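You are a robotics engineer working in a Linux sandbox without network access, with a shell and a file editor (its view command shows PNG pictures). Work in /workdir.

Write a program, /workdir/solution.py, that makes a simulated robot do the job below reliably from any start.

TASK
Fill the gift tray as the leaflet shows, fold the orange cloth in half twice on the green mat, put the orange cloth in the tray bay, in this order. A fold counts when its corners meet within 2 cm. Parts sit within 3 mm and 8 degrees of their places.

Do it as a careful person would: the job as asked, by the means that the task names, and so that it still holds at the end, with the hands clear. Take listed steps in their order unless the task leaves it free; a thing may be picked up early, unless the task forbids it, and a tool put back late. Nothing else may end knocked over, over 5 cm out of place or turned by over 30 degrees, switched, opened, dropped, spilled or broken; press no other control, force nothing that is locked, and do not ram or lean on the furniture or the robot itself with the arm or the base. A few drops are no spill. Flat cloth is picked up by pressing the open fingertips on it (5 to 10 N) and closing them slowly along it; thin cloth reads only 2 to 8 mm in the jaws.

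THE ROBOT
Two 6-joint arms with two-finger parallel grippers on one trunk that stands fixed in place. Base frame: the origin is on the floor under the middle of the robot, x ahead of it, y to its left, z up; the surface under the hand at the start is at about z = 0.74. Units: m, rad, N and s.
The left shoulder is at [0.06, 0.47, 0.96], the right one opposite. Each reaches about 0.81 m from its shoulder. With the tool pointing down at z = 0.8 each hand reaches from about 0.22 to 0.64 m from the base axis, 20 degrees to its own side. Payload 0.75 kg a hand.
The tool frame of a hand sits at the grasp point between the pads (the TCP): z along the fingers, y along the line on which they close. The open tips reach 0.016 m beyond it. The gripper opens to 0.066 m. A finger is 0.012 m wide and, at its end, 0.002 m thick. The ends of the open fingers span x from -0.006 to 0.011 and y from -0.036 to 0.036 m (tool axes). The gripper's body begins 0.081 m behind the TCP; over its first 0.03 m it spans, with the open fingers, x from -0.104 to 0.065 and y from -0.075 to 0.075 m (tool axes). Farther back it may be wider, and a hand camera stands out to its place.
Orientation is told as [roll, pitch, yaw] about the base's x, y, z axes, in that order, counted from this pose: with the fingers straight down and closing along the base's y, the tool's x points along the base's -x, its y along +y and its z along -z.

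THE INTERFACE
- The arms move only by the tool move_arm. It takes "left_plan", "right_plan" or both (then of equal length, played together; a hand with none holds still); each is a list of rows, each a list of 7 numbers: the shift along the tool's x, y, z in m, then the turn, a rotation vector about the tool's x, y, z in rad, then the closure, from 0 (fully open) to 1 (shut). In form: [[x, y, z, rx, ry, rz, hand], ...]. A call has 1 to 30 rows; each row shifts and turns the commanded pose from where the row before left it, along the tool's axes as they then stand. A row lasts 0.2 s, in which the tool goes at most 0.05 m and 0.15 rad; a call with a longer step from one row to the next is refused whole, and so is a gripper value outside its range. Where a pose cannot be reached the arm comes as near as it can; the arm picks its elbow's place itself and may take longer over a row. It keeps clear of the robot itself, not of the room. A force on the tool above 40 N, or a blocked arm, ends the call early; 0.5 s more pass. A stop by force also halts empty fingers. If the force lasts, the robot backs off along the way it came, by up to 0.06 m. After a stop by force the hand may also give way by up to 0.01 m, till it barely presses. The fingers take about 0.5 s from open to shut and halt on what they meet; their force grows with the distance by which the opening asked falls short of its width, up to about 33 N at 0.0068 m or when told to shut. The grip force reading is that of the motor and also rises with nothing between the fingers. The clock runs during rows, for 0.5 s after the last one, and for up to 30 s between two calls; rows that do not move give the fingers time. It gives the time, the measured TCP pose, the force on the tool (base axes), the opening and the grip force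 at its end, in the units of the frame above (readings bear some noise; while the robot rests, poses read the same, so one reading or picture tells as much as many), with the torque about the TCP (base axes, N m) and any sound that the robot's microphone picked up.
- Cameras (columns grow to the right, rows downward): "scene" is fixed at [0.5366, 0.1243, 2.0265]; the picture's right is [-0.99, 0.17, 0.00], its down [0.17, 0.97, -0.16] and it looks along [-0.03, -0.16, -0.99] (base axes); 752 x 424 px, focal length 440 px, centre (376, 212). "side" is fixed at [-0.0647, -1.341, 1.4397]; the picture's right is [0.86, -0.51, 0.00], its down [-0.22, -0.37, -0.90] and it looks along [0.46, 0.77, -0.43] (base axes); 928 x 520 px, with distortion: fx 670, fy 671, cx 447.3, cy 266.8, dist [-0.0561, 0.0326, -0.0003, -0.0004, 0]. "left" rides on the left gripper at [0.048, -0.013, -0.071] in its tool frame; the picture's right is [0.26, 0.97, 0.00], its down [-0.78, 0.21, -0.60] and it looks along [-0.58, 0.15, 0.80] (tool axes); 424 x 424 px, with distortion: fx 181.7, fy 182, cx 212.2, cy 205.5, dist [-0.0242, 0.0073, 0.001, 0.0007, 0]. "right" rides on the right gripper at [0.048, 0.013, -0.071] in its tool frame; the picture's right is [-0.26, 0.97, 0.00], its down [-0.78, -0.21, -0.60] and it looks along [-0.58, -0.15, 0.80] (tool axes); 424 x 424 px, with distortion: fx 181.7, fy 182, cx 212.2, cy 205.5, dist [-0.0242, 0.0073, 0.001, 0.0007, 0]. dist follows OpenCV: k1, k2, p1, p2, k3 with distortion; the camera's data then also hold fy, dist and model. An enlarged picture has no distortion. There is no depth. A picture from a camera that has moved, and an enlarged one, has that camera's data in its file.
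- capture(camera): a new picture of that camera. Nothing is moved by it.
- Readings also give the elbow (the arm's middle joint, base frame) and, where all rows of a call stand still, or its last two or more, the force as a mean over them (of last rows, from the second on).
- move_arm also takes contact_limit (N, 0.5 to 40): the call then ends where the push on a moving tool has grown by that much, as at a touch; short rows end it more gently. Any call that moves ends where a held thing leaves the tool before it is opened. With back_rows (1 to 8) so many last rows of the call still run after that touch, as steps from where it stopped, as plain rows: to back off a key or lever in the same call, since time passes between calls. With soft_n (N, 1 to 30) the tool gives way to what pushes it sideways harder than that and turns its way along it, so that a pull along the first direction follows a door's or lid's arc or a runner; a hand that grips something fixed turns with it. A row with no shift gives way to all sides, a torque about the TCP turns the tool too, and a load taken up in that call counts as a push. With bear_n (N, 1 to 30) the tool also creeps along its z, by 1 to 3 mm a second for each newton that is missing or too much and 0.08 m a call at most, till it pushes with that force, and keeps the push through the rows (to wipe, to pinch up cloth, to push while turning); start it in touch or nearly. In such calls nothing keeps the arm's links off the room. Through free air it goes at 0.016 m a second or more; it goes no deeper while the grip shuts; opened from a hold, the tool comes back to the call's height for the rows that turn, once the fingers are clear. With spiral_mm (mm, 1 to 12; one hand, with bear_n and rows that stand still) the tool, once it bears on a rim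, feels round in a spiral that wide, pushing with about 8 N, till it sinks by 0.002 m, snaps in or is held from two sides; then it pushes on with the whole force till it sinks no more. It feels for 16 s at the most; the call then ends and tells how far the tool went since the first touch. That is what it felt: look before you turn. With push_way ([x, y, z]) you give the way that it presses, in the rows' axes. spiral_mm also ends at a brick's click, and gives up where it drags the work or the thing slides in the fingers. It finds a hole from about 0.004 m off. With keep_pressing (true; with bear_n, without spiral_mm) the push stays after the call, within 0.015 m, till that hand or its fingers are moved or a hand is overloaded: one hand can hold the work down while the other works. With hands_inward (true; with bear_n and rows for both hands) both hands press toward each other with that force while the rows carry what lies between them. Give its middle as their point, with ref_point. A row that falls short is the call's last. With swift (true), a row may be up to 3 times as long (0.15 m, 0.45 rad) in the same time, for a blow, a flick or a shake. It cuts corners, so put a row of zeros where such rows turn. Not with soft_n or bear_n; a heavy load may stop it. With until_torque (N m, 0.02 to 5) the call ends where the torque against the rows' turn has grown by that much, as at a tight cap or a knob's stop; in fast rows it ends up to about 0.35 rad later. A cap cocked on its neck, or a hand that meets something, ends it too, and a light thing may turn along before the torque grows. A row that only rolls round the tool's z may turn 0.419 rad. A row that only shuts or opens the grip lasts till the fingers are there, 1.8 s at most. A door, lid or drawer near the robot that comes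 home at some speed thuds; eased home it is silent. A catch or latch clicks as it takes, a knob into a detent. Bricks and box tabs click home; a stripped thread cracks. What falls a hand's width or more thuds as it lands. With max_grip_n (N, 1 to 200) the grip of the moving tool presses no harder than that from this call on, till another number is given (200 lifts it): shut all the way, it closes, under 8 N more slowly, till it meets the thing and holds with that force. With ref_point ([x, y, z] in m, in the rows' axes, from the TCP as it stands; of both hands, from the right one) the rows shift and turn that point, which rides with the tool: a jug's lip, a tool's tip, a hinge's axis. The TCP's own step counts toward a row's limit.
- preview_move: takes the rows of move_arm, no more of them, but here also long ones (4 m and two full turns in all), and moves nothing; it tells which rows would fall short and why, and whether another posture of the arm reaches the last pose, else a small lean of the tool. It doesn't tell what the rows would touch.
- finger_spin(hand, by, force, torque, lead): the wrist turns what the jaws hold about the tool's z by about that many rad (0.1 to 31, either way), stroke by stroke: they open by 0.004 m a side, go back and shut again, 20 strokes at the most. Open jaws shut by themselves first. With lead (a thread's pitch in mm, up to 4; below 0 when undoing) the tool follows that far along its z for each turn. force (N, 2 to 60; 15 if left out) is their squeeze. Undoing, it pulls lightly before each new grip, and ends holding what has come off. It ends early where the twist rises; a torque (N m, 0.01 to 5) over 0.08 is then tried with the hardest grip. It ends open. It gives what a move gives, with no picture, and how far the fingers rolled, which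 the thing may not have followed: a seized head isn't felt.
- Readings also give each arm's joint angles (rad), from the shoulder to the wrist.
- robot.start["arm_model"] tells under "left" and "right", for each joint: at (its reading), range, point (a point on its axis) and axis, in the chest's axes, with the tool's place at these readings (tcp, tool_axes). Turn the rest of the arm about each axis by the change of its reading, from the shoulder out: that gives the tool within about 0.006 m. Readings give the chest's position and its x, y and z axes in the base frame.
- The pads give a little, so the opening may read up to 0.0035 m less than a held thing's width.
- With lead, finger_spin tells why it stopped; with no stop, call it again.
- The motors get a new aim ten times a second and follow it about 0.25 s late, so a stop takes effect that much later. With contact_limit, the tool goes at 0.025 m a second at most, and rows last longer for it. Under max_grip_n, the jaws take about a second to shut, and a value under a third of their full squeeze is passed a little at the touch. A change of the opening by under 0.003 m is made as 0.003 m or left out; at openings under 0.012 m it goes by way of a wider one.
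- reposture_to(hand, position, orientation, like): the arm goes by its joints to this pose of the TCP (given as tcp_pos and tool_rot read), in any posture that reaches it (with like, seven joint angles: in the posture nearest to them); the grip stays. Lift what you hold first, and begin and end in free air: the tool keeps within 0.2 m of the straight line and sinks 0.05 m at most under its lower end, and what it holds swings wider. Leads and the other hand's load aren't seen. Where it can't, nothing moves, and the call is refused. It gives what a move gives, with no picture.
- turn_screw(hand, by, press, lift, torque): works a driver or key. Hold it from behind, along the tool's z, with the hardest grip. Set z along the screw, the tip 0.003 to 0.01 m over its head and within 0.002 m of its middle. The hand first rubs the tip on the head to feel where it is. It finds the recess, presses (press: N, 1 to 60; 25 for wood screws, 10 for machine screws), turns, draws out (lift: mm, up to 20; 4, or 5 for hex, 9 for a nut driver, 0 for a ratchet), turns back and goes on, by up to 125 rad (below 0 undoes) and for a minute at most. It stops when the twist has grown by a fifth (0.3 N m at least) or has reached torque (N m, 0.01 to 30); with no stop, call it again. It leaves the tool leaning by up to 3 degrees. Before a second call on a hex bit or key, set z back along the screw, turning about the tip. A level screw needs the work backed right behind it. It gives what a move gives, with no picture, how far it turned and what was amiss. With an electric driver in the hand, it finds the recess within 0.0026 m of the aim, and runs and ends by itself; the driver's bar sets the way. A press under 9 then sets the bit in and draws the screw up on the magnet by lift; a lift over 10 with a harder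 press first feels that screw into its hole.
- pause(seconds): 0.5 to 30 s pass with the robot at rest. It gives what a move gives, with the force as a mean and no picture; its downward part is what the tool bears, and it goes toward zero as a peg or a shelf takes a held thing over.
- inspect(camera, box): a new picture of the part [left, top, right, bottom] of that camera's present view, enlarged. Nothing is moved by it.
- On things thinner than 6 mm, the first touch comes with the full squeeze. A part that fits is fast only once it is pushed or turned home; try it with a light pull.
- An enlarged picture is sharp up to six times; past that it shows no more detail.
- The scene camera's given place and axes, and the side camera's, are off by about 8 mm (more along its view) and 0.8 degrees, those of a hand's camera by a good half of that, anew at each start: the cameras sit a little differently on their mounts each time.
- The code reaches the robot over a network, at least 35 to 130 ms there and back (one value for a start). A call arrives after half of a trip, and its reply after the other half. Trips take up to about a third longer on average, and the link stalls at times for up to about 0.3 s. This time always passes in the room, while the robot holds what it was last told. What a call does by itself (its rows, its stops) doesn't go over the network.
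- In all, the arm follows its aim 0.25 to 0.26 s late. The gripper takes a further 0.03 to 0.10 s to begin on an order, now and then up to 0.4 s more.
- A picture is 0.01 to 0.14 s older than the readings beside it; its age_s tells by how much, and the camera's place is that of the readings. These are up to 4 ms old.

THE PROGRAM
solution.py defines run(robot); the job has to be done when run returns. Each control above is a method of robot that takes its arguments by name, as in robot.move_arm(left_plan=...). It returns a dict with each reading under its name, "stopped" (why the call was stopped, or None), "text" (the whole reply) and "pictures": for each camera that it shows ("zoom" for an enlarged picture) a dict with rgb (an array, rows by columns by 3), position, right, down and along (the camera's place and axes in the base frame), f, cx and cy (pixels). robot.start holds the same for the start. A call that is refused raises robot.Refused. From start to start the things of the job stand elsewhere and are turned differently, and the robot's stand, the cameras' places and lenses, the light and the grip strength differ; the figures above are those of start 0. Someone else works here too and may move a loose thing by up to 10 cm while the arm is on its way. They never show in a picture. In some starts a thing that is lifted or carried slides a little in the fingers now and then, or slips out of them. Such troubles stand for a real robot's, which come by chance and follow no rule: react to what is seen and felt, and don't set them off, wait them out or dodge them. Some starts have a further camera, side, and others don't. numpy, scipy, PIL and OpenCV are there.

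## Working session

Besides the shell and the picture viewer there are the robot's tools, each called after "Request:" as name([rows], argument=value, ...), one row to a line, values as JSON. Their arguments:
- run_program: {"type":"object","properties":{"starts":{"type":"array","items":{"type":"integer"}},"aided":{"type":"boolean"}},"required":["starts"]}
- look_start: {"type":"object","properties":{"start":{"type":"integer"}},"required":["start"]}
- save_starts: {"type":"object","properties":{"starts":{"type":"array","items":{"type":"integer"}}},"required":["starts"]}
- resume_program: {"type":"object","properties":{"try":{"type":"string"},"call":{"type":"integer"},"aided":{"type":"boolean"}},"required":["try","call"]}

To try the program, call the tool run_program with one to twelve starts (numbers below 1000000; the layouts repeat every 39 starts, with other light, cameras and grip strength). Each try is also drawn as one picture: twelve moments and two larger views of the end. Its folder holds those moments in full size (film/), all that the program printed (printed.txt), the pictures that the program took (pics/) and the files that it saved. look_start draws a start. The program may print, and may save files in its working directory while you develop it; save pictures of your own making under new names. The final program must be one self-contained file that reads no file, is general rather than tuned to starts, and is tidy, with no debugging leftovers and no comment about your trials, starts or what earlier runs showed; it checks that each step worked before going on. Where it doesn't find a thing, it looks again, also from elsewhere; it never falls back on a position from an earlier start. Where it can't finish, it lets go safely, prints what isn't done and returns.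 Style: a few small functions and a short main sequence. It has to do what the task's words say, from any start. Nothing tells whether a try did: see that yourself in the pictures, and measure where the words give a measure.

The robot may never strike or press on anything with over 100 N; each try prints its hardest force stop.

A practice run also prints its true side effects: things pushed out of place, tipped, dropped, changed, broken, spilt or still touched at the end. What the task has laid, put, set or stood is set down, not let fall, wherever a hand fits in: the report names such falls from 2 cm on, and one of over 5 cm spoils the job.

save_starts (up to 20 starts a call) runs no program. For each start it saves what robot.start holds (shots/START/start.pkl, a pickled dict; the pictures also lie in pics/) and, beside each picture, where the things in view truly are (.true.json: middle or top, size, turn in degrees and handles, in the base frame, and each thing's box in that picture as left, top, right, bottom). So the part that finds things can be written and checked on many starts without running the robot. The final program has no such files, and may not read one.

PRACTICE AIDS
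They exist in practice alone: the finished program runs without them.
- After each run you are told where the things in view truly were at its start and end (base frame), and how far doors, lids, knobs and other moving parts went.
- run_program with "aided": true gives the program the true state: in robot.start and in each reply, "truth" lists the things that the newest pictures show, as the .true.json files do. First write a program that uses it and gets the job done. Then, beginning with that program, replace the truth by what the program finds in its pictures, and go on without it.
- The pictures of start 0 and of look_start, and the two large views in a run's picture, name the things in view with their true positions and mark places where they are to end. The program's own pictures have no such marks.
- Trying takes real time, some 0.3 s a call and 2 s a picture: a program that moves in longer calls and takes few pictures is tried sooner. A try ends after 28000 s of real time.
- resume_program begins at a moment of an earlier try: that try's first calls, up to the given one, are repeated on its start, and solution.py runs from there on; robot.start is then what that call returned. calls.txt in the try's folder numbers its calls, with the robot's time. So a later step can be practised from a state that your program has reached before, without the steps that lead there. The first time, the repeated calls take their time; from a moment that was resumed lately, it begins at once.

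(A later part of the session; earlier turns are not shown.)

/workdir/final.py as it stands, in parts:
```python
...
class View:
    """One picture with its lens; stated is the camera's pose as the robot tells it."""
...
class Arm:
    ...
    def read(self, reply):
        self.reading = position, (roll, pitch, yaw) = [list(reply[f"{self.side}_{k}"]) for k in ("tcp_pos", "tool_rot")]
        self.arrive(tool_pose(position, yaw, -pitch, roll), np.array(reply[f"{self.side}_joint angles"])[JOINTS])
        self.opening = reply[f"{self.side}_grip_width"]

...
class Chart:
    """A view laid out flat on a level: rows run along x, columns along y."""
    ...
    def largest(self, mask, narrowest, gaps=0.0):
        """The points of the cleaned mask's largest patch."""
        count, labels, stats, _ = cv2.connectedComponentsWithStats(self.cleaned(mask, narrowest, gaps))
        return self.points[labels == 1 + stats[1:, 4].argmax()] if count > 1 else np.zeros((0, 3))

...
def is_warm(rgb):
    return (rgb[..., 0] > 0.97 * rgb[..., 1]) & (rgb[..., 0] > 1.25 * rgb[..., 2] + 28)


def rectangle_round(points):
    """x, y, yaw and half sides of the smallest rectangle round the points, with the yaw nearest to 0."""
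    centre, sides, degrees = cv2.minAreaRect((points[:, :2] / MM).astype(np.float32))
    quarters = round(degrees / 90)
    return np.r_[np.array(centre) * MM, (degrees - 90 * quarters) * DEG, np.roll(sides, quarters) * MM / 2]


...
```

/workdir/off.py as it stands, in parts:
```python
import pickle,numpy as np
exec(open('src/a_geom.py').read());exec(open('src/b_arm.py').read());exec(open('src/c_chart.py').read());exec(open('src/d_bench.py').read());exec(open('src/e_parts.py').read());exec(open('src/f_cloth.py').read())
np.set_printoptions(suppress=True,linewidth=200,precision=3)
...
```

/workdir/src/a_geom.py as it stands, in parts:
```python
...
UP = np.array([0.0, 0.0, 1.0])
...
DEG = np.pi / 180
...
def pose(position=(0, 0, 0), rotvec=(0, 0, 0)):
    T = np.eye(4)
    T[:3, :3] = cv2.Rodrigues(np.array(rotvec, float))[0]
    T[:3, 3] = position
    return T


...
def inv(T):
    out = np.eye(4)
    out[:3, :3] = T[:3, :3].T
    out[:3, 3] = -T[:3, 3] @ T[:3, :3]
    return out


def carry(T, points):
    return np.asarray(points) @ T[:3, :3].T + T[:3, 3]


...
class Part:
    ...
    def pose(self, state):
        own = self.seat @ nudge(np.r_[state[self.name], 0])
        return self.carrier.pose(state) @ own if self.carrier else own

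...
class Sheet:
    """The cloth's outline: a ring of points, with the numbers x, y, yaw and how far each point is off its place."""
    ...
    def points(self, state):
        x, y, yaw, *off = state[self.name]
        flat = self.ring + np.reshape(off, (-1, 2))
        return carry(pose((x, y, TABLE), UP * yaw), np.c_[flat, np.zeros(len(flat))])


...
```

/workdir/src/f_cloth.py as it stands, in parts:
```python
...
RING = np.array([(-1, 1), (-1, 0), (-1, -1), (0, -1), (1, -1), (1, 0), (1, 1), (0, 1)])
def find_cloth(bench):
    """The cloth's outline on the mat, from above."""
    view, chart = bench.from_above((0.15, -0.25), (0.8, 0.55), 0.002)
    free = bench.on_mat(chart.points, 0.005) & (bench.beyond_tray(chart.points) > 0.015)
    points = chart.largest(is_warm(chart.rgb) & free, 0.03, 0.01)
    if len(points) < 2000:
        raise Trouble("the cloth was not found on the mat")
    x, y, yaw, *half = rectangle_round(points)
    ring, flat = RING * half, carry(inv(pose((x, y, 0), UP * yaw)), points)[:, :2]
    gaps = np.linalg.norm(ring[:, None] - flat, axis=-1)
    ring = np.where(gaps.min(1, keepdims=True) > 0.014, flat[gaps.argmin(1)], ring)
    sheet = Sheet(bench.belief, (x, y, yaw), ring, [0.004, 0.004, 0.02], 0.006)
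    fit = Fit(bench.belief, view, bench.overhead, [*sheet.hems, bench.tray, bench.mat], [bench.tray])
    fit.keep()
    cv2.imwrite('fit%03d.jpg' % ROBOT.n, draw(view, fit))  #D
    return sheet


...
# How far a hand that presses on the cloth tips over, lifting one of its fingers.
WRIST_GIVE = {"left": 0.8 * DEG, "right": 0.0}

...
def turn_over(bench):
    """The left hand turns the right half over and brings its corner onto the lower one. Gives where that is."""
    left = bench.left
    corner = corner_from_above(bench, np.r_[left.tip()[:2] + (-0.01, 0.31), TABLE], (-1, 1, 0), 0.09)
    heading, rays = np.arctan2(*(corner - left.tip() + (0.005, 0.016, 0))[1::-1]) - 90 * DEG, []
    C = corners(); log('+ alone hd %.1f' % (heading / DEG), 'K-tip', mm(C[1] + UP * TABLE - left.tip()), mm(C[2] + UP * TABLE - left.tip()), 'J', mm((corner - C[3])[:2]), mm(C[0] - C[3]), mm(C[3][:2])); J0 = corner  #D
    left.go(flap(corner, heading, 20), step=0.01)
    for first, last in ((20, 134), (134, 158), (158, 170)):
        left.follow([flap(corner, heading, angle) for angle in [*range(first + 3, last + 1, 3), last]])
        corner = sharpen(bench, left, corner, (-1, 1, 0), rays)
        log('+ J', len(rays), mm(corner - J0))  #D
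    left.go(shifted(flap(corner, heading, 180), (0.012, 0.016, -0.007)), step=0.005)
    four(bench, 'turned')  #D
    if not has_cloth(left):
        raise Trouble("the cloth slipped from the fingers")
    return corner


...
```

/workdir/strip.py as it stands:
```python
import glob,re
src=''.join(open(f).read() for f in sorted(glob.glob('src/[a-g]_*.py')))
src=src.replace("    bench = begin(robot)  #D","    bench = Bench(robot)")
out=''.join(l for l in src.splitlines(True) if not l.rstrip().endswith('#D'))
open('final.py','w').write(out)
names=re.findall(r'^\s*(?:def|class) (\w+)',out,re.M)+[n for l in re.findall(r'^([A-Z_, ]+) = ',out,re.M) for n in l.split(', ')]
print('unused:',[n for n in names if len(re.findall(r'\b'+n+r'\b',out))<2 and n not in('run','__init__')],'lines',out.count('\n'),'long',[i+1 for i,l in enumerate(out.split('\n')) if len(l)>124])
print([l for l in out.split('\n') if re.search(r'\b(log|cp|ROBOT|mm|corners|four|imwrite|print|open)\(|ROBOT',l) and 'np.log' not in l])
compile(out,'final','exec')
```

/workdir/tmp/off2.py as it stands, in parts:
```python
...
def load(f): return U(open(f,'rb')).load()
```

```bash
cd /workdir; grep -a -E "creased|AMISS" runs/169_start8/log.txt runs/169_start27/log.txt | sed 's/sight.*tip/sight/' | cut -c1-150; python3 - <<'E'
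from PIL import Image, ImageDraw
import glob
ims=[]
for s,ks in ((8,(24,26,27,36,38,39)),(27,(24,26,36,38,48,50,60,62))):
    for k in ks:
        try:
            im=Image.open('runs/169_start%d/fit%03d.jpg'%(s,k)).convert('RGB')
            if im.size[0]!=im.size[1]:
                import numpy as np
                a=np.array(im).astype(int);m=(a[...,0]>170)&(a[...,1]>90)&(a[...,1]<170)&(a[...,2]<70)
                ys,xs=np.nonzero(m);cx,cy=np.median(xs),np.median(ys);r=im.size[0]*.24
                im=im.crop((cx-r,cy-r,cx+r,cy+r))
            im=im.resize((400,400)); ImageDraw.Draw(im).text((3,3),'%d:%d'%(s,k)); ims.append(im)
        except Exception as e: print(e)
W=Image.new('RGB',(5*400,3*400))
for i,im in enumerate(ims): W.paste(im,(400*(i%5),400*(i//5)))
W.save('m1.png')
E
ls runs/169_start8 runs/169_start8/film | tr '\n' ' '; sed -n 28,49p runs/169_start8/calls.txt | tr '\n' ';'
```

```text
runs/169_start8/log.txt:11 sight [297.4 299.7 926.8] AMISS ['h5', 'h6']
runs/169_start8/log.txt:13 sight [404.1 140.4 830.6] AMISS ['h5']
runs/169_start8/log.txt:25 sight [379.9 299.3 830.3] AMISS ['h6']
runs/169_start8/log.txt:27 + creased 0.0 (-4,2) (8,-1) (-1,5) (-96,-23)
runs/169_start8/log.txt:37 sight [371.7 293.6 827. ] AMISS ['h6']
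runs/169_start8/log.txt:38 sight [412.3  10.8 833.9] AMISS ['h5']
runs/169_start8/log.txt:39 + creased 0.0 (-4,2) (0,-1) (0,4) (-91,-28)
runs/169_start27/log.txt:11 sight [363.9 174.6 928.4] AMISS ['h5', 'h6']
runs/169_start27/log.txt:25 sight [438.1 169.7 826.8] AMISS ['h5']
runs/169_start27/log.txt:27 + creased 0.0 (-2,1) (-4,0) (-3,-2) (-63,-8)
runs/169_start27/log.txt:37 sight [443.9 165.  831. ] AMISS ['h6']
runs/169_start27/log.txt:38 sight [ 483.6 -116.4  825. ] AMISS ['h2', 'h3']
runs/169_start27/log.txt:39 + creased 0.0 (-2,1) (-4,-1) (-3,10) (-47,-14)
runs/169_start27/log.txt:49 sight [453.5 163.  827.3] AMISS ['h6']
runs/169_start27/log.txt:50 sight [ 484.4 -111.6  825.7] AMISS ['h2']
runs/169_start27/log.txt:51 + creased 0.0 (-3,0) (-8,10) (-4,-3) (-15,-17)
runs/169_start27/log.txt:61 sight [442.1 157.5 834.2] AMISS ['h6']
runs/169_start27/log.txt:63 + creased 0.0 (-4,-1) (-7,6) (-3,6) (-13,-17)
[Errno 2] No such file or directory: 'runs/169_start8/fit024.jpg'
[Errno 2] No such file or directory: 'runs/169_start8/fit027.jpg'
[Errno 2] No such file or directory: 'runs/169_start8/fit036.jpg'
[Errno 2] No such file or directory: 'runs/169_start8/fit039.jpg'
[Errno 2] No such file or directory: 'runs/169_start27/fit024.jpg'
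[Errno 2] No such file or directory: 'runs/169_start27/fit036.jpg'
[Errno 2] No such file or directory: 'runs/169_start27/fit048.jpg'
[Errno 2] No such file or directory: 'runs/169_start27/fit060.jpg'
runs/169_start8: calls.txt film film.png fit005.jpg fit007.jpg fit009.jpg fit011.jpg fit013.jpg fit023.jpg fit025.jpg fit026.jpg fit035.jpg fit037.jpg fit038.jpg log.txt pics printed.txt solution.py  runs/169_start8/film: 00_0s.png 01_11s.png 02_23s.png 03_30s.png 04_37s.png 05_49s.png 06_56s.png 07_70s.png 08_78s.png 09_78s.png 10_94s.png 11_94s.png 28 50.4 s move_arm;29 51.8 s move_arm;30 53.0 s move_arm;31 56.3 s move_arm;32 56.4 s capture;33 58.2 s move_arm;34 63.5 s move_arm;35 63.6 s inspect;36 68.3 s move_arm;37 68.5 s capture;38 69.9 s capture;39 71.0 s capture;40 72.8 s move_arm;41 74.2 s move_arm;42 75.4 s move_arm;43 78.1 s move_arm;44 78.2 s capture;45 82.5 s move_arm;46 88.6 s move_arm;47 89.6 s move_arm;48 93.7 s move_arm;49 93.8 s capture;
```

View /workdir/m1.png

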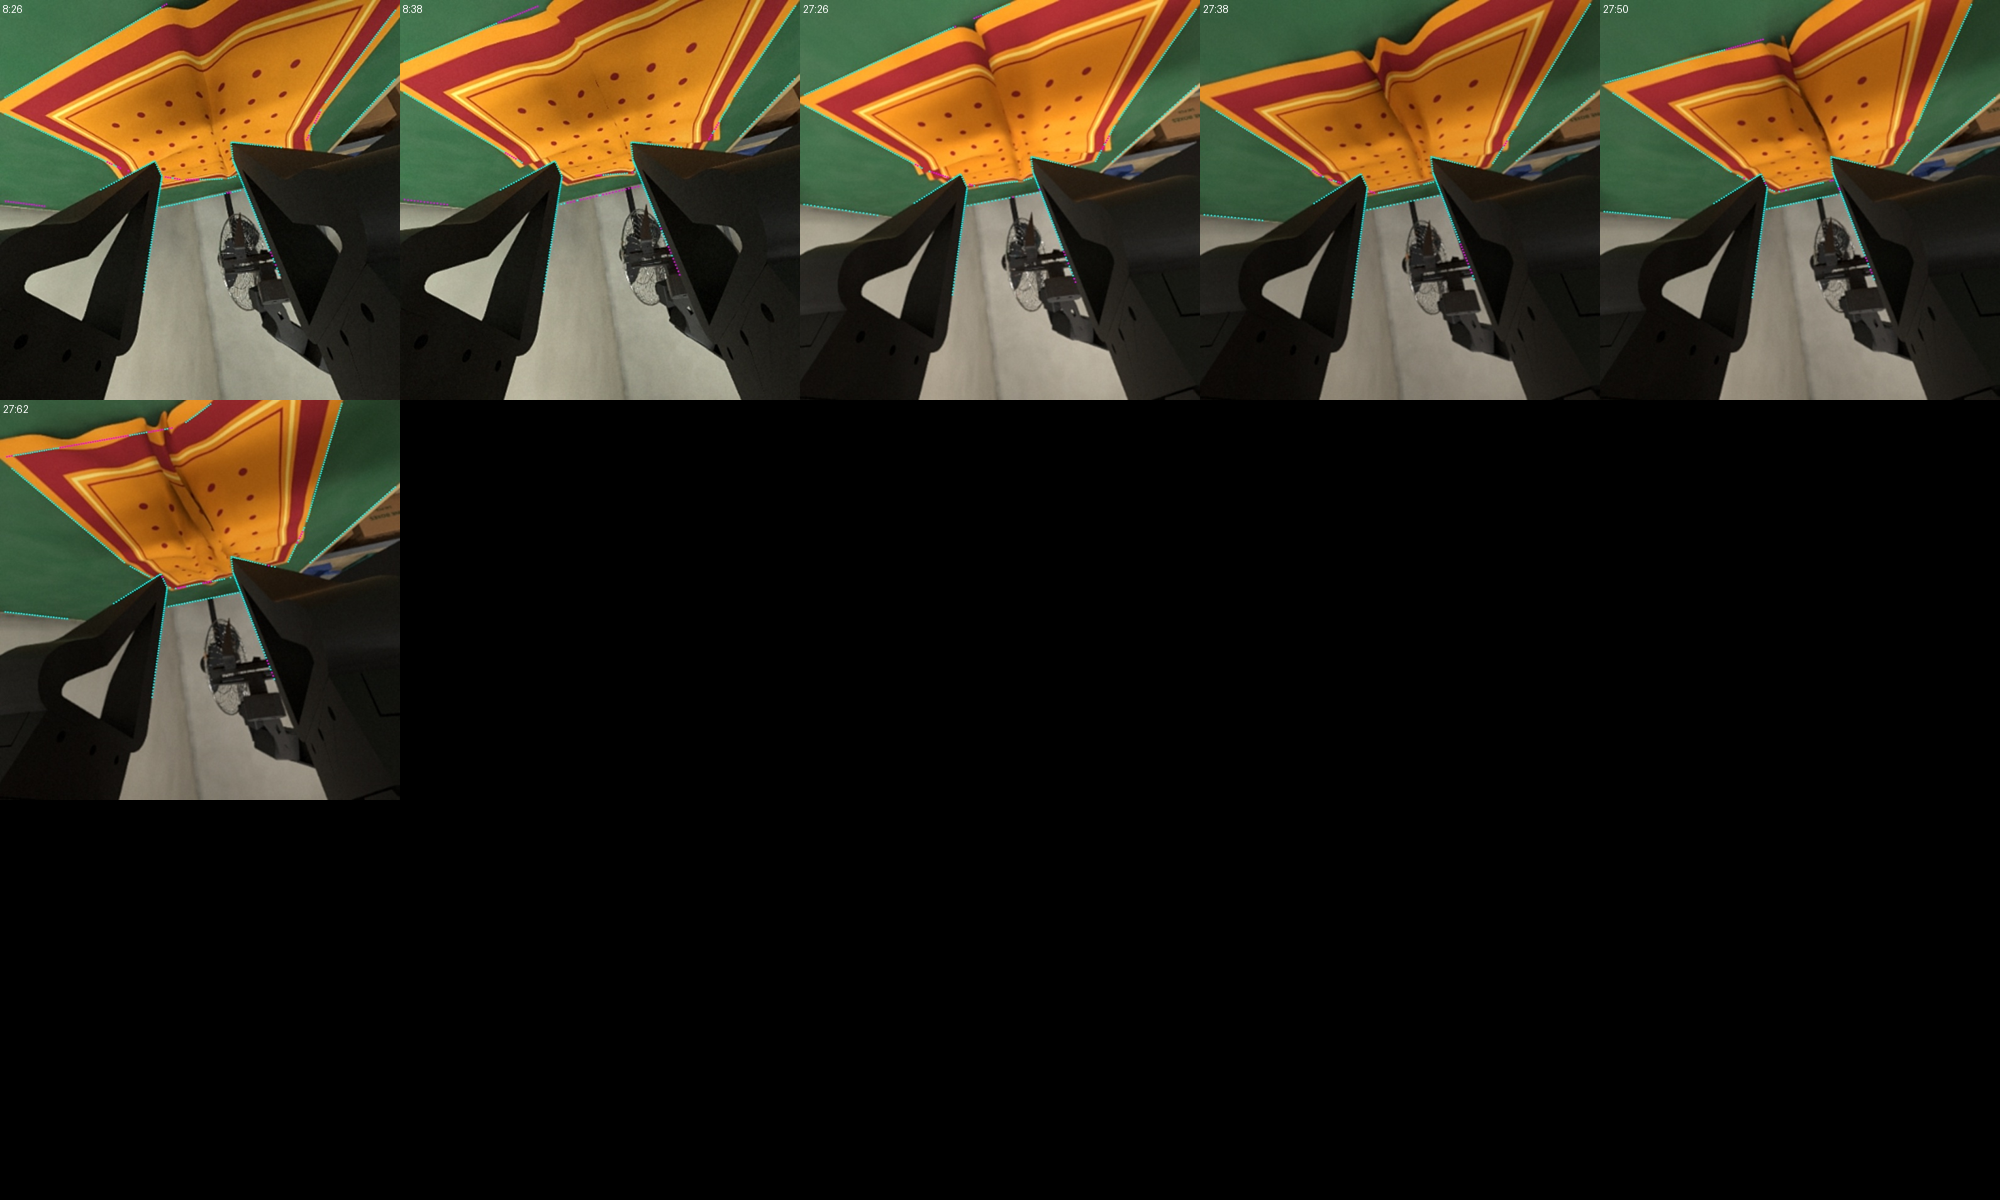

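```bash
cd /workdir; python3 - <<'E'
from PIL import Image, ImageDraw
ims=[]
for s,ks in ((8,(9,23,35,25,37)),(27,(9,23,35,47,59,25,37,49,61))):
    for k in ks:
        try:
            im=Image.open('runs/169_start%d/fit%03d.jpg'%(s,k)).convert('RGB')
            if im.size[0]!=im.size[1]:
                import numpy as np
                a=np.array(im).astype(int);m=(a[...,0]>170)&(a[...,1]>90)&(a[...,1]<170)&(a[...,2]<70)
                ys,xs=np.nonzero(m);cx,cy=np.median(xs),np.median(ys);r=im.size[0]*.24
                im=im.crop((cx-r,cy-r,cx+r,cy+r))
            im=im.resize((380,380)); ImageDraw.Draw(im).text((3,3),'%d:%d'%(s,k)); ims.append(im)
        except Exception as e: print(e)
W=Image.new('RGB',(5*380,3*380))
for i,im in enumerate(ims): W.paste(im,(380*(i%5),380*(i//5)))
W.save('m1.png')
E
grep -n "def is_warm" -A5 src/*.py;  grep -n "def largest" -A12 src/c_chart.py; grep -n "def cleaned" -A10 src/c_chart.py
```

```text
src/c_chart.py:72:def is_warm(rgb):
src/c_chart.py-73-    return (rgb[..., 0] > 0.97 * rgb[..., 1]) & (rgb[..., 0] > 1.25 * rgb[..., 2] + 28)
src/c_chart.py-74-
src/c_chart.py-75-
src/c_chart.py-76-def rectangle_round(points):
src/c_chart.py-77-    """x, y, yaw and half sides of the smallest rectangle round the points, with the yaw nearest to 0."""
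26:    def largest(self, mask, narrowest, gaps=0.0):
27-        """The points of the cleaned mask's largest patch."""
28-        count, labels, stats, _ = cv2.connectedComponentsWithStats(self.cleaned(mask, narrowest, gaps))
29-        return self.points[labels == 1 + stats[1:, 4].argmax()] if count > 1 else np.zeros((0, 3))
30-
31-    def tints(self):
32-        """The logs of red to green and of blue to green, counted from those of the mat."""
33-        logs = np.log(self.rgb + 8)
34-        tints = logs[..., ::2] - logs[..., 1:2]
35-        return (tints - np.median(tints[is_green(self.rgb)], 0)) * self.seen[..., None]
36-
37-    def likeness(self, part, tile=40):
38-        """For each point, how much the picture looks as if the part stood there (up to 1)."""
19:    def cleaned(self, mask, narrowest, gaps=0.0):
20-        """The mask with small gaps closed and narrow strips left out."""
21-        mask = mask.astype(np.uint8)
22-        for kind, width in ((cv2.MORPH_CLOSE, gaps), (cv2.MORPH_OPEN, narrowest)):
23-            mask = cv2.morphologyEx(mask, kind, np.ones((int(width / self.step) | 1,) * 2))
24-        return mask
25-
26-    def largest(self, mask, narrowest, gaps=0.0):
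27-        """The points of the cleaned mask's largest patch."""
28-        count, labels, stats, _ = cv2.connectedComponentsWithStats(self.cleaned(mask, narrowest, gaps))
29-        return self.points[labels == 1 + stats[1:, 4].argmax()] if count > 1 else np.zeros((0, 3))
```

View /workdir/m1.png

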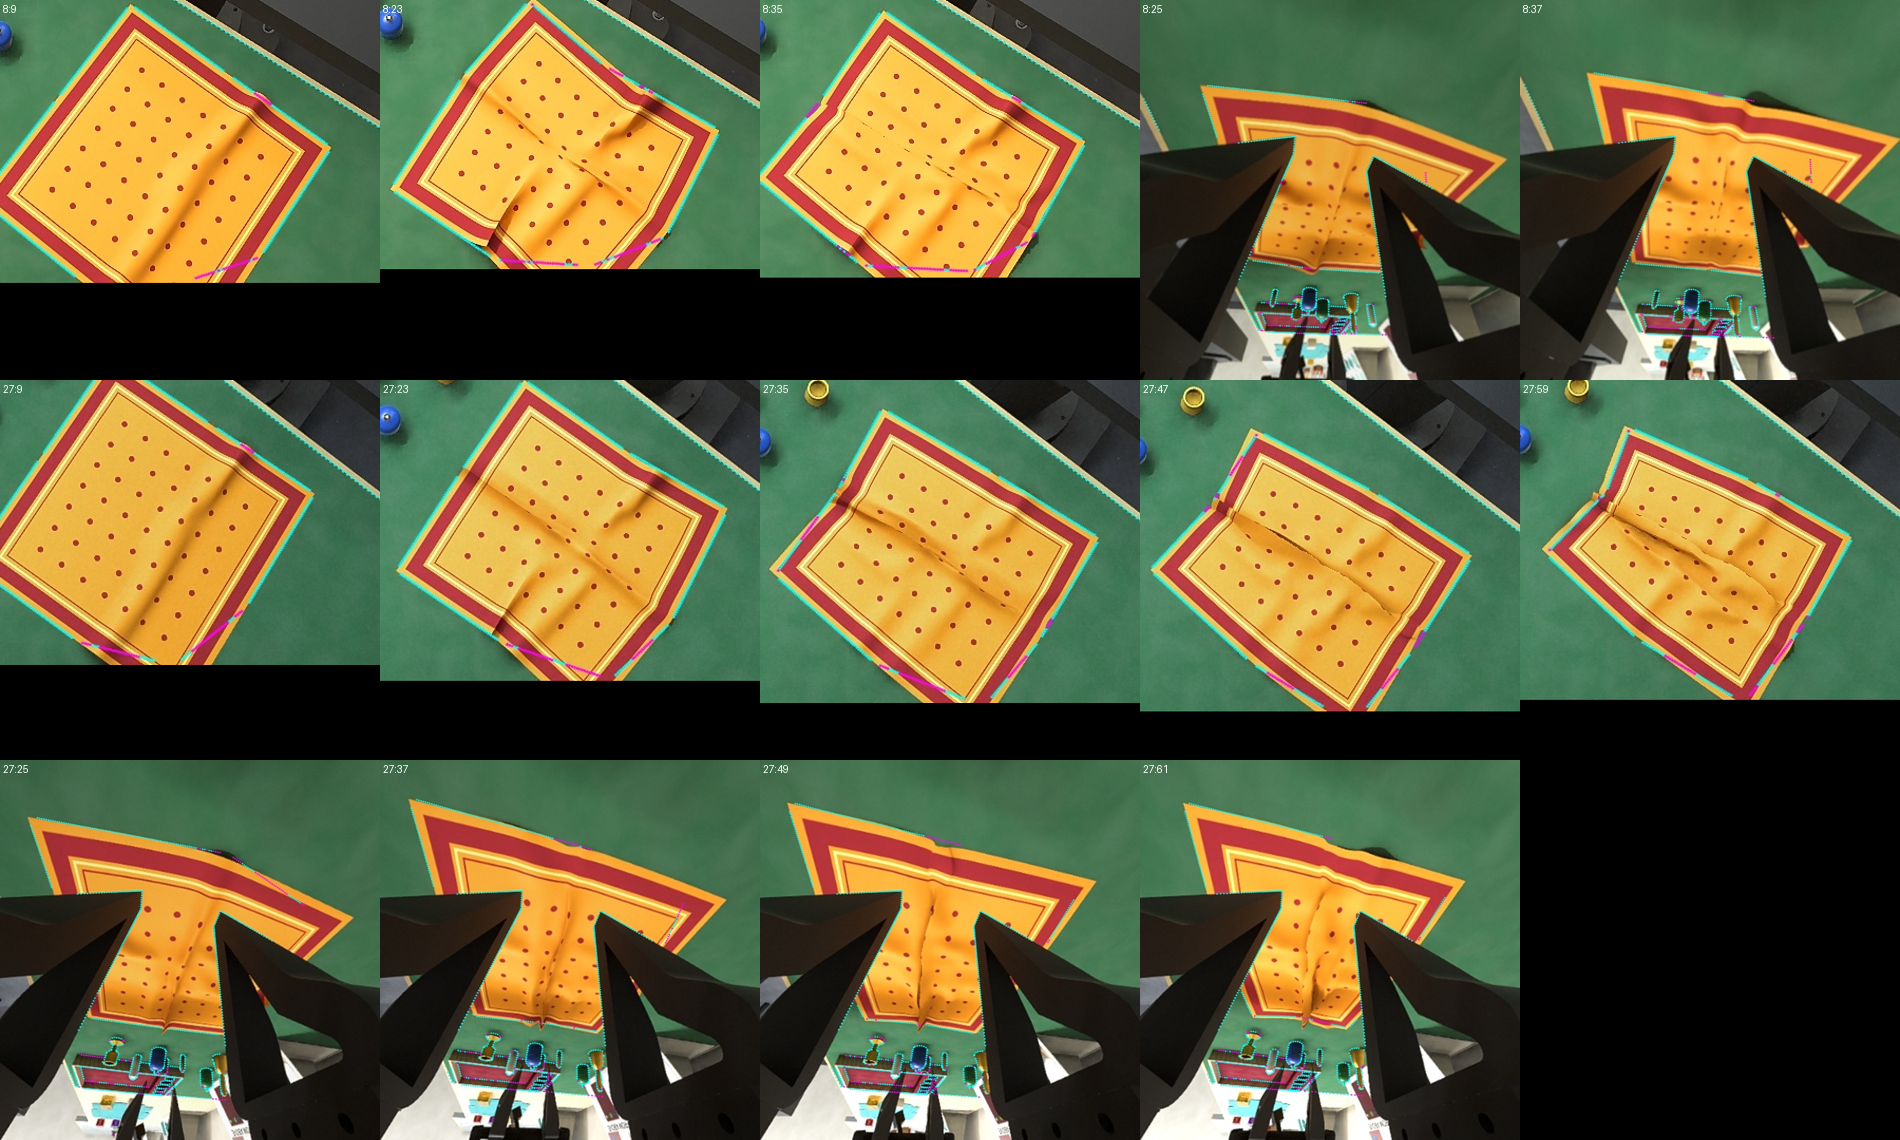

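```bash
cd /workdir; for s in 2 5 6 14 19 25 28 29 3 8; do grep -a -E "\* (FOLD1|FOLD2|BAY)" runs/168_start$s/log.txt | sed -E 's/^[0-9]+ \* //; s/ (w|open) .*//; s/C3 \([^)]*\)//; s/(right|left) \([^)]*\)/\1/g' | tr '\n' ' '; echo; done
python3 - <<'E'
p='src/f_cloth.py'; s=open(p).read()
old=s[s.index("    ring, flat = RING * half"):s.index("    sheet = Sheet(")]
new='''    ring, possible = RING * half, np.vstack([points, chart.points[~(chart.seen & free)]])
    flat = carry(inv(pose((x, y, 0), UP * yaw)), possible)[:, :2]
    gaps = np.linalg.norm(ring[:, None] - flat, axis=-1)
    drawn_in = (gaps.min(1) > 0.018) & (gaps.argmin(1) < len(points))
    ring[drawn_in] = flat[gaps.argmin(1)[drawn_in]]
'''
s=s.replace(old,new).replace('"left": 0.8 * DEG','"left": 0.55 * DEG')
open(p,'w').write(s)
E
sed -n 1,19p src/c_chart.py
```

```text
FOLD1 0.291 right (0,4,1) left (-2,3,1) FOLD2  (0,8,1) (-5,5,1) (-5,1,12) max 13 BAY  (-5,3,1) (-10,-3,1) (-11,-7,14) max 19 
FOLD1 0.291 right (0,4,1) left (-3,3,1) FOLD2  (2,12,0) (-2,7,2) (-5,11,2) max 12 BAY  (-2,8,1) (-8,2,2) (-14,6,2) max 15 
FOLD1 0.284 right (0,5,1) left (-6,4,1) FOLD2  (0,12,0) (-6,6,1) (0,7,1) max 12 BAY  (0,14,1) (-7,7,2) (-6,6,3) max 14 
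FOLD1 0.292 right (-4,6,1) left (-5,2,1) FOLD2  (0,9,1) (-5,-1,3) (-2,10,1) max 11 BAY  (5,8,0) (2,-7,3) (7,7,1) max 15 
FOLD1 0.292 right (2,1,1) left (-2,1,1) FOLD2  (2,6,0) (-8,2,0) (-14,-2,1) max 17 BAY  (-5,1,1) (-11,1,1) (-16,-1,1) max 16 
FOLD1 0.295 right (0,2,1) left (-3,2,1) FOLD2  (-1,5,1) (-2,-4,1) (-3,-1,1) max 9 BAY  (-7,-1,0) (-3,-10,9) (-5,-7,13) max 15 
FOLD1 0.292 right (-3,2,0) left (-8,0,1) FOLD2  (1,14,0) (-1,1,5) (5,10,6) max 14 BAY  (5,13,0) (4,-4,5) (5,0,8) max 17 
FOLD1 0.287 right (-3,9,1) left (2,11,0) FOLD2  (7,15,0) (-1,4,3) (-1,10,2) max 16 BAY  (1,11,1) (-1,1,1) (-8,8,3) max 11 
FOLD1 0.286 right (-3,8,1) left (9,12,1) FOLD2  (13,18,0) (10,16,0) (17,30,1) max 34 BAY  (23,13,0) (9,10,1) (4,21,11) max 26 
FOLD1 0.291 right (0,13,1) left (20,13,4) FOLD2  (21,15,1) (-6,-9,0) (-8,0,0) max 36 BAY  (19,13,0) (-6,-10,0) (-10,1,0) max 33 


# ---------------------------------------------------------------- finding things by their colours

TINTS = {"stand": (0.68, 0.12), "blue jar": (0.0, 1.0), "bell": (0.63, -0.68), "green jar": (-0.4, -0.3),
         "candlestick": (0.72, -0.68), "candle": (0.5, 0.27), "stick": (0.68, -0.1)}


class Chart:
    """A view laid out flat on a level: rows run along x, columns along y."""

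    def __init__(self, view, camera, low, high, step, level=TABLE):
        x, y = np.meshgrid(np.arange(low[0], high[0], step), np.arange(low[1], high[1], step), indexing="ij")
        self.step, self.eye, self.points = step, camera[:3, 3], np.dstack([x, y, np.full(x.shape, level)])
        pixels = view.project(carry(inv(camera), self.points))
        self.seen = view.shows(pixels)
        self.rgb = view.colours(pixels) * self.seen[..., None]

    def cleaned(self, mask, narrowest, gaps=0.0):
```

```bash
cd /workdir; sed -i 's/(0.012, 0.016, -0.007)/(0.015, 0.018, -0.007)/' src/f_cloth.py; python3 strip.py; cp final.py solution.py; python3 - <<'E'
import json,glob,numpy as np,cv2
from PIL import Image
exec(open('solution.py').read())
def test(f):
    d=json.load(open(f[:-4]+'.json')); d['rgb']=np.array(Image.open(f).convert('RGB'))
    view=View(d); chart=Chart(view,view.stated,(0.15,-0.25),(0.8,0.55),0.002)
    free=(chart.points[...,0]>.21)&(chart.points[...,0]<.7)&(chart.points[...,1]>-.2)
    points=chart.largest(is_warm(chart.rgb)&free,.03,.01)
    x,y,yaw,*half=rectangle_round(points)
    ring, possible = RING * half, np.vstack([points, chart.points[~(chart.seen & free)]])
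    flat = carry(inv(pose((x, y, 0), UP * yaw)), possible)[:, :2]
    gaps = np.linalg.norm(ring[:, None] - flat, axis=-1)
    drawn_in = (gaps.min(1) > 0.018) & (gaps.argmin(1) < len(points))
    print(f[5:],np.round(np.array(half)*2e3),np.round(gaps.min(1)*1e3).astype(int),drawn_in.astype(int))
for f in ['runs/168_start4/pics/227_zoom.png','runs/168_start4/pics/194_zoom.png','runs/168_start4/pics/317_zoom.png','runs/169_start8/pics/009_zoom.png','runs/169_start8/pics/023_zoom.png','runs/169_start27/pics/023_zoom.png','runs/169_start27/pics/059_zoom.png']+[sorted(glob.glob('runs/168_start%d/pics/*_zoom.png'%s))[-2] for s in (2,5,6,14,19,25,28,29)]:
    try: test(f)
    except Exception as e: print(f,e)
E
grep -c "" solution.py; grep -n -E "#D|log\(|imwrite|truth|corners\(\)" solution.py; python3 -m pyflakes solution.py 2>&1 | head; tail -16 solution.py; head -12 solution.py
```

```text
unused: ['    T', '    T', '    CORNERS', '    ROWS', '        T', '    OUTLINE', '            T', '        T', '            T', '            T', '    T', '        T', '    T', '    T'] lines 1489 long []
['        print("Not done:", trouble)']
runs/168_start4/pics/227_zoom.png [Errno 2] No such file or directory: 'runs/168_start4/pics/227_zoom.json'
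runs/168_start4/pics/194_zoom.png [Errno 2] No such file or directory: 'runs/168_start4/pics/194_zoom.json'
168_start4/pics/317_zoom.png [162. 166.] [ 6  2  2  1 41  1 38  2] [0 0 0 0 1 0 1 0]
runs/169_start8/pics/009_zoom.png [Errno 2] No such file or directory: 'runs/169_start8/pics/009_zoom.json'
runs/169_start8/pics/023_zoom.png [Errno 2] No such file or directory: 'runs/169_start8/pics/023_zoom.json'
runs/169_start27/pics/023_zoom.png [Errno 2] No such file or directory: 'runs/169_start27/pics/023_zoom.json'
runs/169_start27/pics/059_zoom.png [Errno 2] No such file or directory: 'runs/169_start27/pics/059_zoom.json'
168_start2/pics/273_zoom.png [168. 162.] [7 2 7 2 7 1 8 2] [0 0 0 0 0 0 0 0]
168_start5/pics/333_zoom.png [164. 164.] [ 8  2  4  2 13  2 14  4] [0 0 0 0 0 0 0 0]
168_start6/pics/289_zoom.png [166. 166.] [10  1  4  4 16  1 12  4] [0 0 0 0 0 0 0 0]
168_start14/pics/286_zoom.png [164. 168.] [ 6  1  7  5 17  1  8  1] [0 0 0 0 0 0 0 0]
168_start19/pics/306_zoom.png [168. 168.] [ 8  1  6  6 21  1  6  1] [0 0 0 0 1 0 0 0]
168_start25/pics/294_zoom.png [160. 160.] [4 2 2 0 8 0 6 2] [0 0 0 0 0 0 0 0]
168_start28/pics/294_zoom.png [161. 175.] [ 5  1 11  6 18  3  9  3] [0 0 0 0 1 0 0 0]
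168_start29/pics/292_zoom.png [144. 170.] [16  4  9  2  4  2 12  2] [0 0 0 0 0 0 0 0]
1489
138:        change = np.log(inner + 12) - np.log(outer + 12)
703:        logs = np.log(self.rgb + 8)
python3.13: No module named pyflakes
        bench.left.go(shifted(bench.left.true(), UP * 0.1))
        come_round(bench.left, COMING_ROUND[::-1])
    bench.park(*bench.arms)


def run(robot):
    bench = Bench(robot)
    try:
        bench.park(*bench.arms)
        bench.survey()
        fill_tray(bench)
        fold_cloth(bench)
        stow_cloth(bench)
    except (Trouble, robot.Refused) as trouble:
        print("Not done:", trouble)
        withdraw(bench)
import cv2
import numpy as np
from scipy.ndimage import gaussian_filter, map_coordinates
from scipy.optimize import linear_sum_assignment
from scipy.spatial.transform import Rotation

TABLE = 0.74
UP = np.array([0.0, 0.0, 1.0])
MM = 0.001
DEG = np.pi / 180

# Half length, half width, wall, rim height and floor height of the tray.
```

```bash
cd /workdir; python3 - <<'E'
import json,glob,numpy as np,cv2
from PIL import Image
exec(open('solution.py').read())
def test(f):
    d=json.load(open(f[:-4]+'.json')); d['rgb']=np.array(Image.open(f).convert('RGB'))
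    view=View(d); chart=Chart(view,view.stated,(0.15,-0.25),(0.8,0.55),0.002)
    free=(chart.points[...,0]>.19)&(chart.points[...,0]<.7)&(chart.points[...,1]>-.2)
    points=chart.largest(is_warm(chart.rgb)&free,.03,.01)
    if len(points)<12000: return
    x,y,yaw,*half=rectangle_round(points)
    ring, possible = RING * half, np.vstack([points, chart.points[~(chart.seen & free)]])
    flat = carry(inv(pose((x, y, 0), UP * yaw)), possible)[:, :2]
    gaps = np.linalg.norm(ring[:, None] - flat, axis=-1)
    drawn_in = (gaps.min(1) > 0.018) & (gaps.argmin(1) < len(points))
    print(f[5:],np.round(np.array(half)*2e3),np.round(gaps.min(1)*1e3).astype(int),drawn_in.astype(int))
for d in ('168_start4','168_start27','169_start8','169_start27','169_start0','169_start29'):
    for f in sorted(glob.glob('runs/%s/pics/*_zoom.png'%d))[-9:]:
        try: test(f)
        except Exception as e: pass
E
```

```text
168_start4/pics/211_zoom.png [347. 335.] [6 3 6 1 4 1 4 1] [0 0 0 0 0 0 0 0]
168_start4/pics/225_zoom.png [340. 338.] [20 12 14  2  5  4  9  3] [1 0 0 0 0 0 0 0]
168_start4/pics/237_zoom.png [318. 342.] [ 6  4 14  9 10  3  4  4] [0 0 0 0 0 0 0 0]
168_start4/pics/248_zoom.png [304. 341.] [ 7  9 25 13 18  3  4  4] [0 0 1 0 0 0 0 0]
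168_start4/pics/261_zoom.png [273. 340.] [ 8  9 28 14 23  3  7  8] [0 0 1 0 1 0 0 0]
168_start27/pics/211_zoom.png [342. 330.] [5 3 5 1 3 2 1 1] [0 0 0 0 0 0 0 0]
168_start27/pics/277_zoom.png [342. 330.] [5 4 4 0 3 2 1 1] [0 0 0 0 0 0 0 0]
168_start27/pics/290_zoom.png [335. 331.] [23 15 16  1  3  0  1  2] [1 0 0 0 0 0 0 0]
168_start27/pics/302_zoom.png [319. 333.] [ 4  7 24 11 14  2  1  2] [0 0 1 0 0 0 0 0]
168_start27/pics/314_zoom.png [294. 328.] [ 0  6 30 12  8  0  0  4] [0 0 1 0 0 0 0 0]
169_start8/pics/003_zoom.png [345. 334.] [1 4 6 2 2 0 1 1] [0 0 0 0 0 0 0 0]
169_start8/pics/010_zoom.png [344. 333.] [4 3 5 2 3 0 0 1] [0 0 0 0 0 0 0 0]
169_start8/pics/027_zoom.png [326. 330.] [17 18 18  1  4  2  0  1] [0 1 1 0 0 0 0 0]
169_start8/pics/042_zoom.png [303. 335.] [ 3  3 10  9 13  1  1  0] [0 0 0 0 0 0 0 0]
169_start27/pics/003_zoom.png [341. 330.] [5 3 5 1 3 2 1 1] [0 0 0 0 0 0 0 0]
169_start27/pics/010_zoom.png [342. 329.] [5 3 5 2 4 2 1 1] [0 0 0 0 0 0 0 0]
169_start27/pics/027_zoom.png [319. 330.] [10  8  7  1 10  6  1  1] [0 0 0 0 0 0 0 0]
169_start27/pics/042_zoom.png [306. 334.] [ 5  9 22 10 19  4  0  2] [0 0 1 0 1 0 0 0]
169_start27/pics/057_zoom.png [285. 330.] [ 3  9 32 12 17  2  1  3] [0 0 1 0 0 0 0 0]
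169_start27/pics/072_zoom.png [270. 331.] [ 9 14 40 13 21  2  1  5] [0 0 0 0 1 0 0 0]
169_start0/pics/010_zoom.png [343. 333.] [4 2 5 2 4 1 4 0] [0 0 0 0 0 0 0 0]
169_start0/pics/027_zoom.png [328. 340.] [10  5  8  1 15 15 26  1] [0 0 0 0 0 0 1 0]
169_start29/pics/003_zoom.png [351. 314.] [8 4 6 1 5 1 1 1] [0 0 0 0 0 0 0 0]
169_start29/pics/010_zoom.png [353. 339.] [9 3 7 1 7 3 6 1] [0 0 0 0 0 0 0 0]
169_start29/pics/027_zoom.png [340. 346.] [10  4  8  2 15 16 28  2] [0 0 0 0 0 0 1 0]
```

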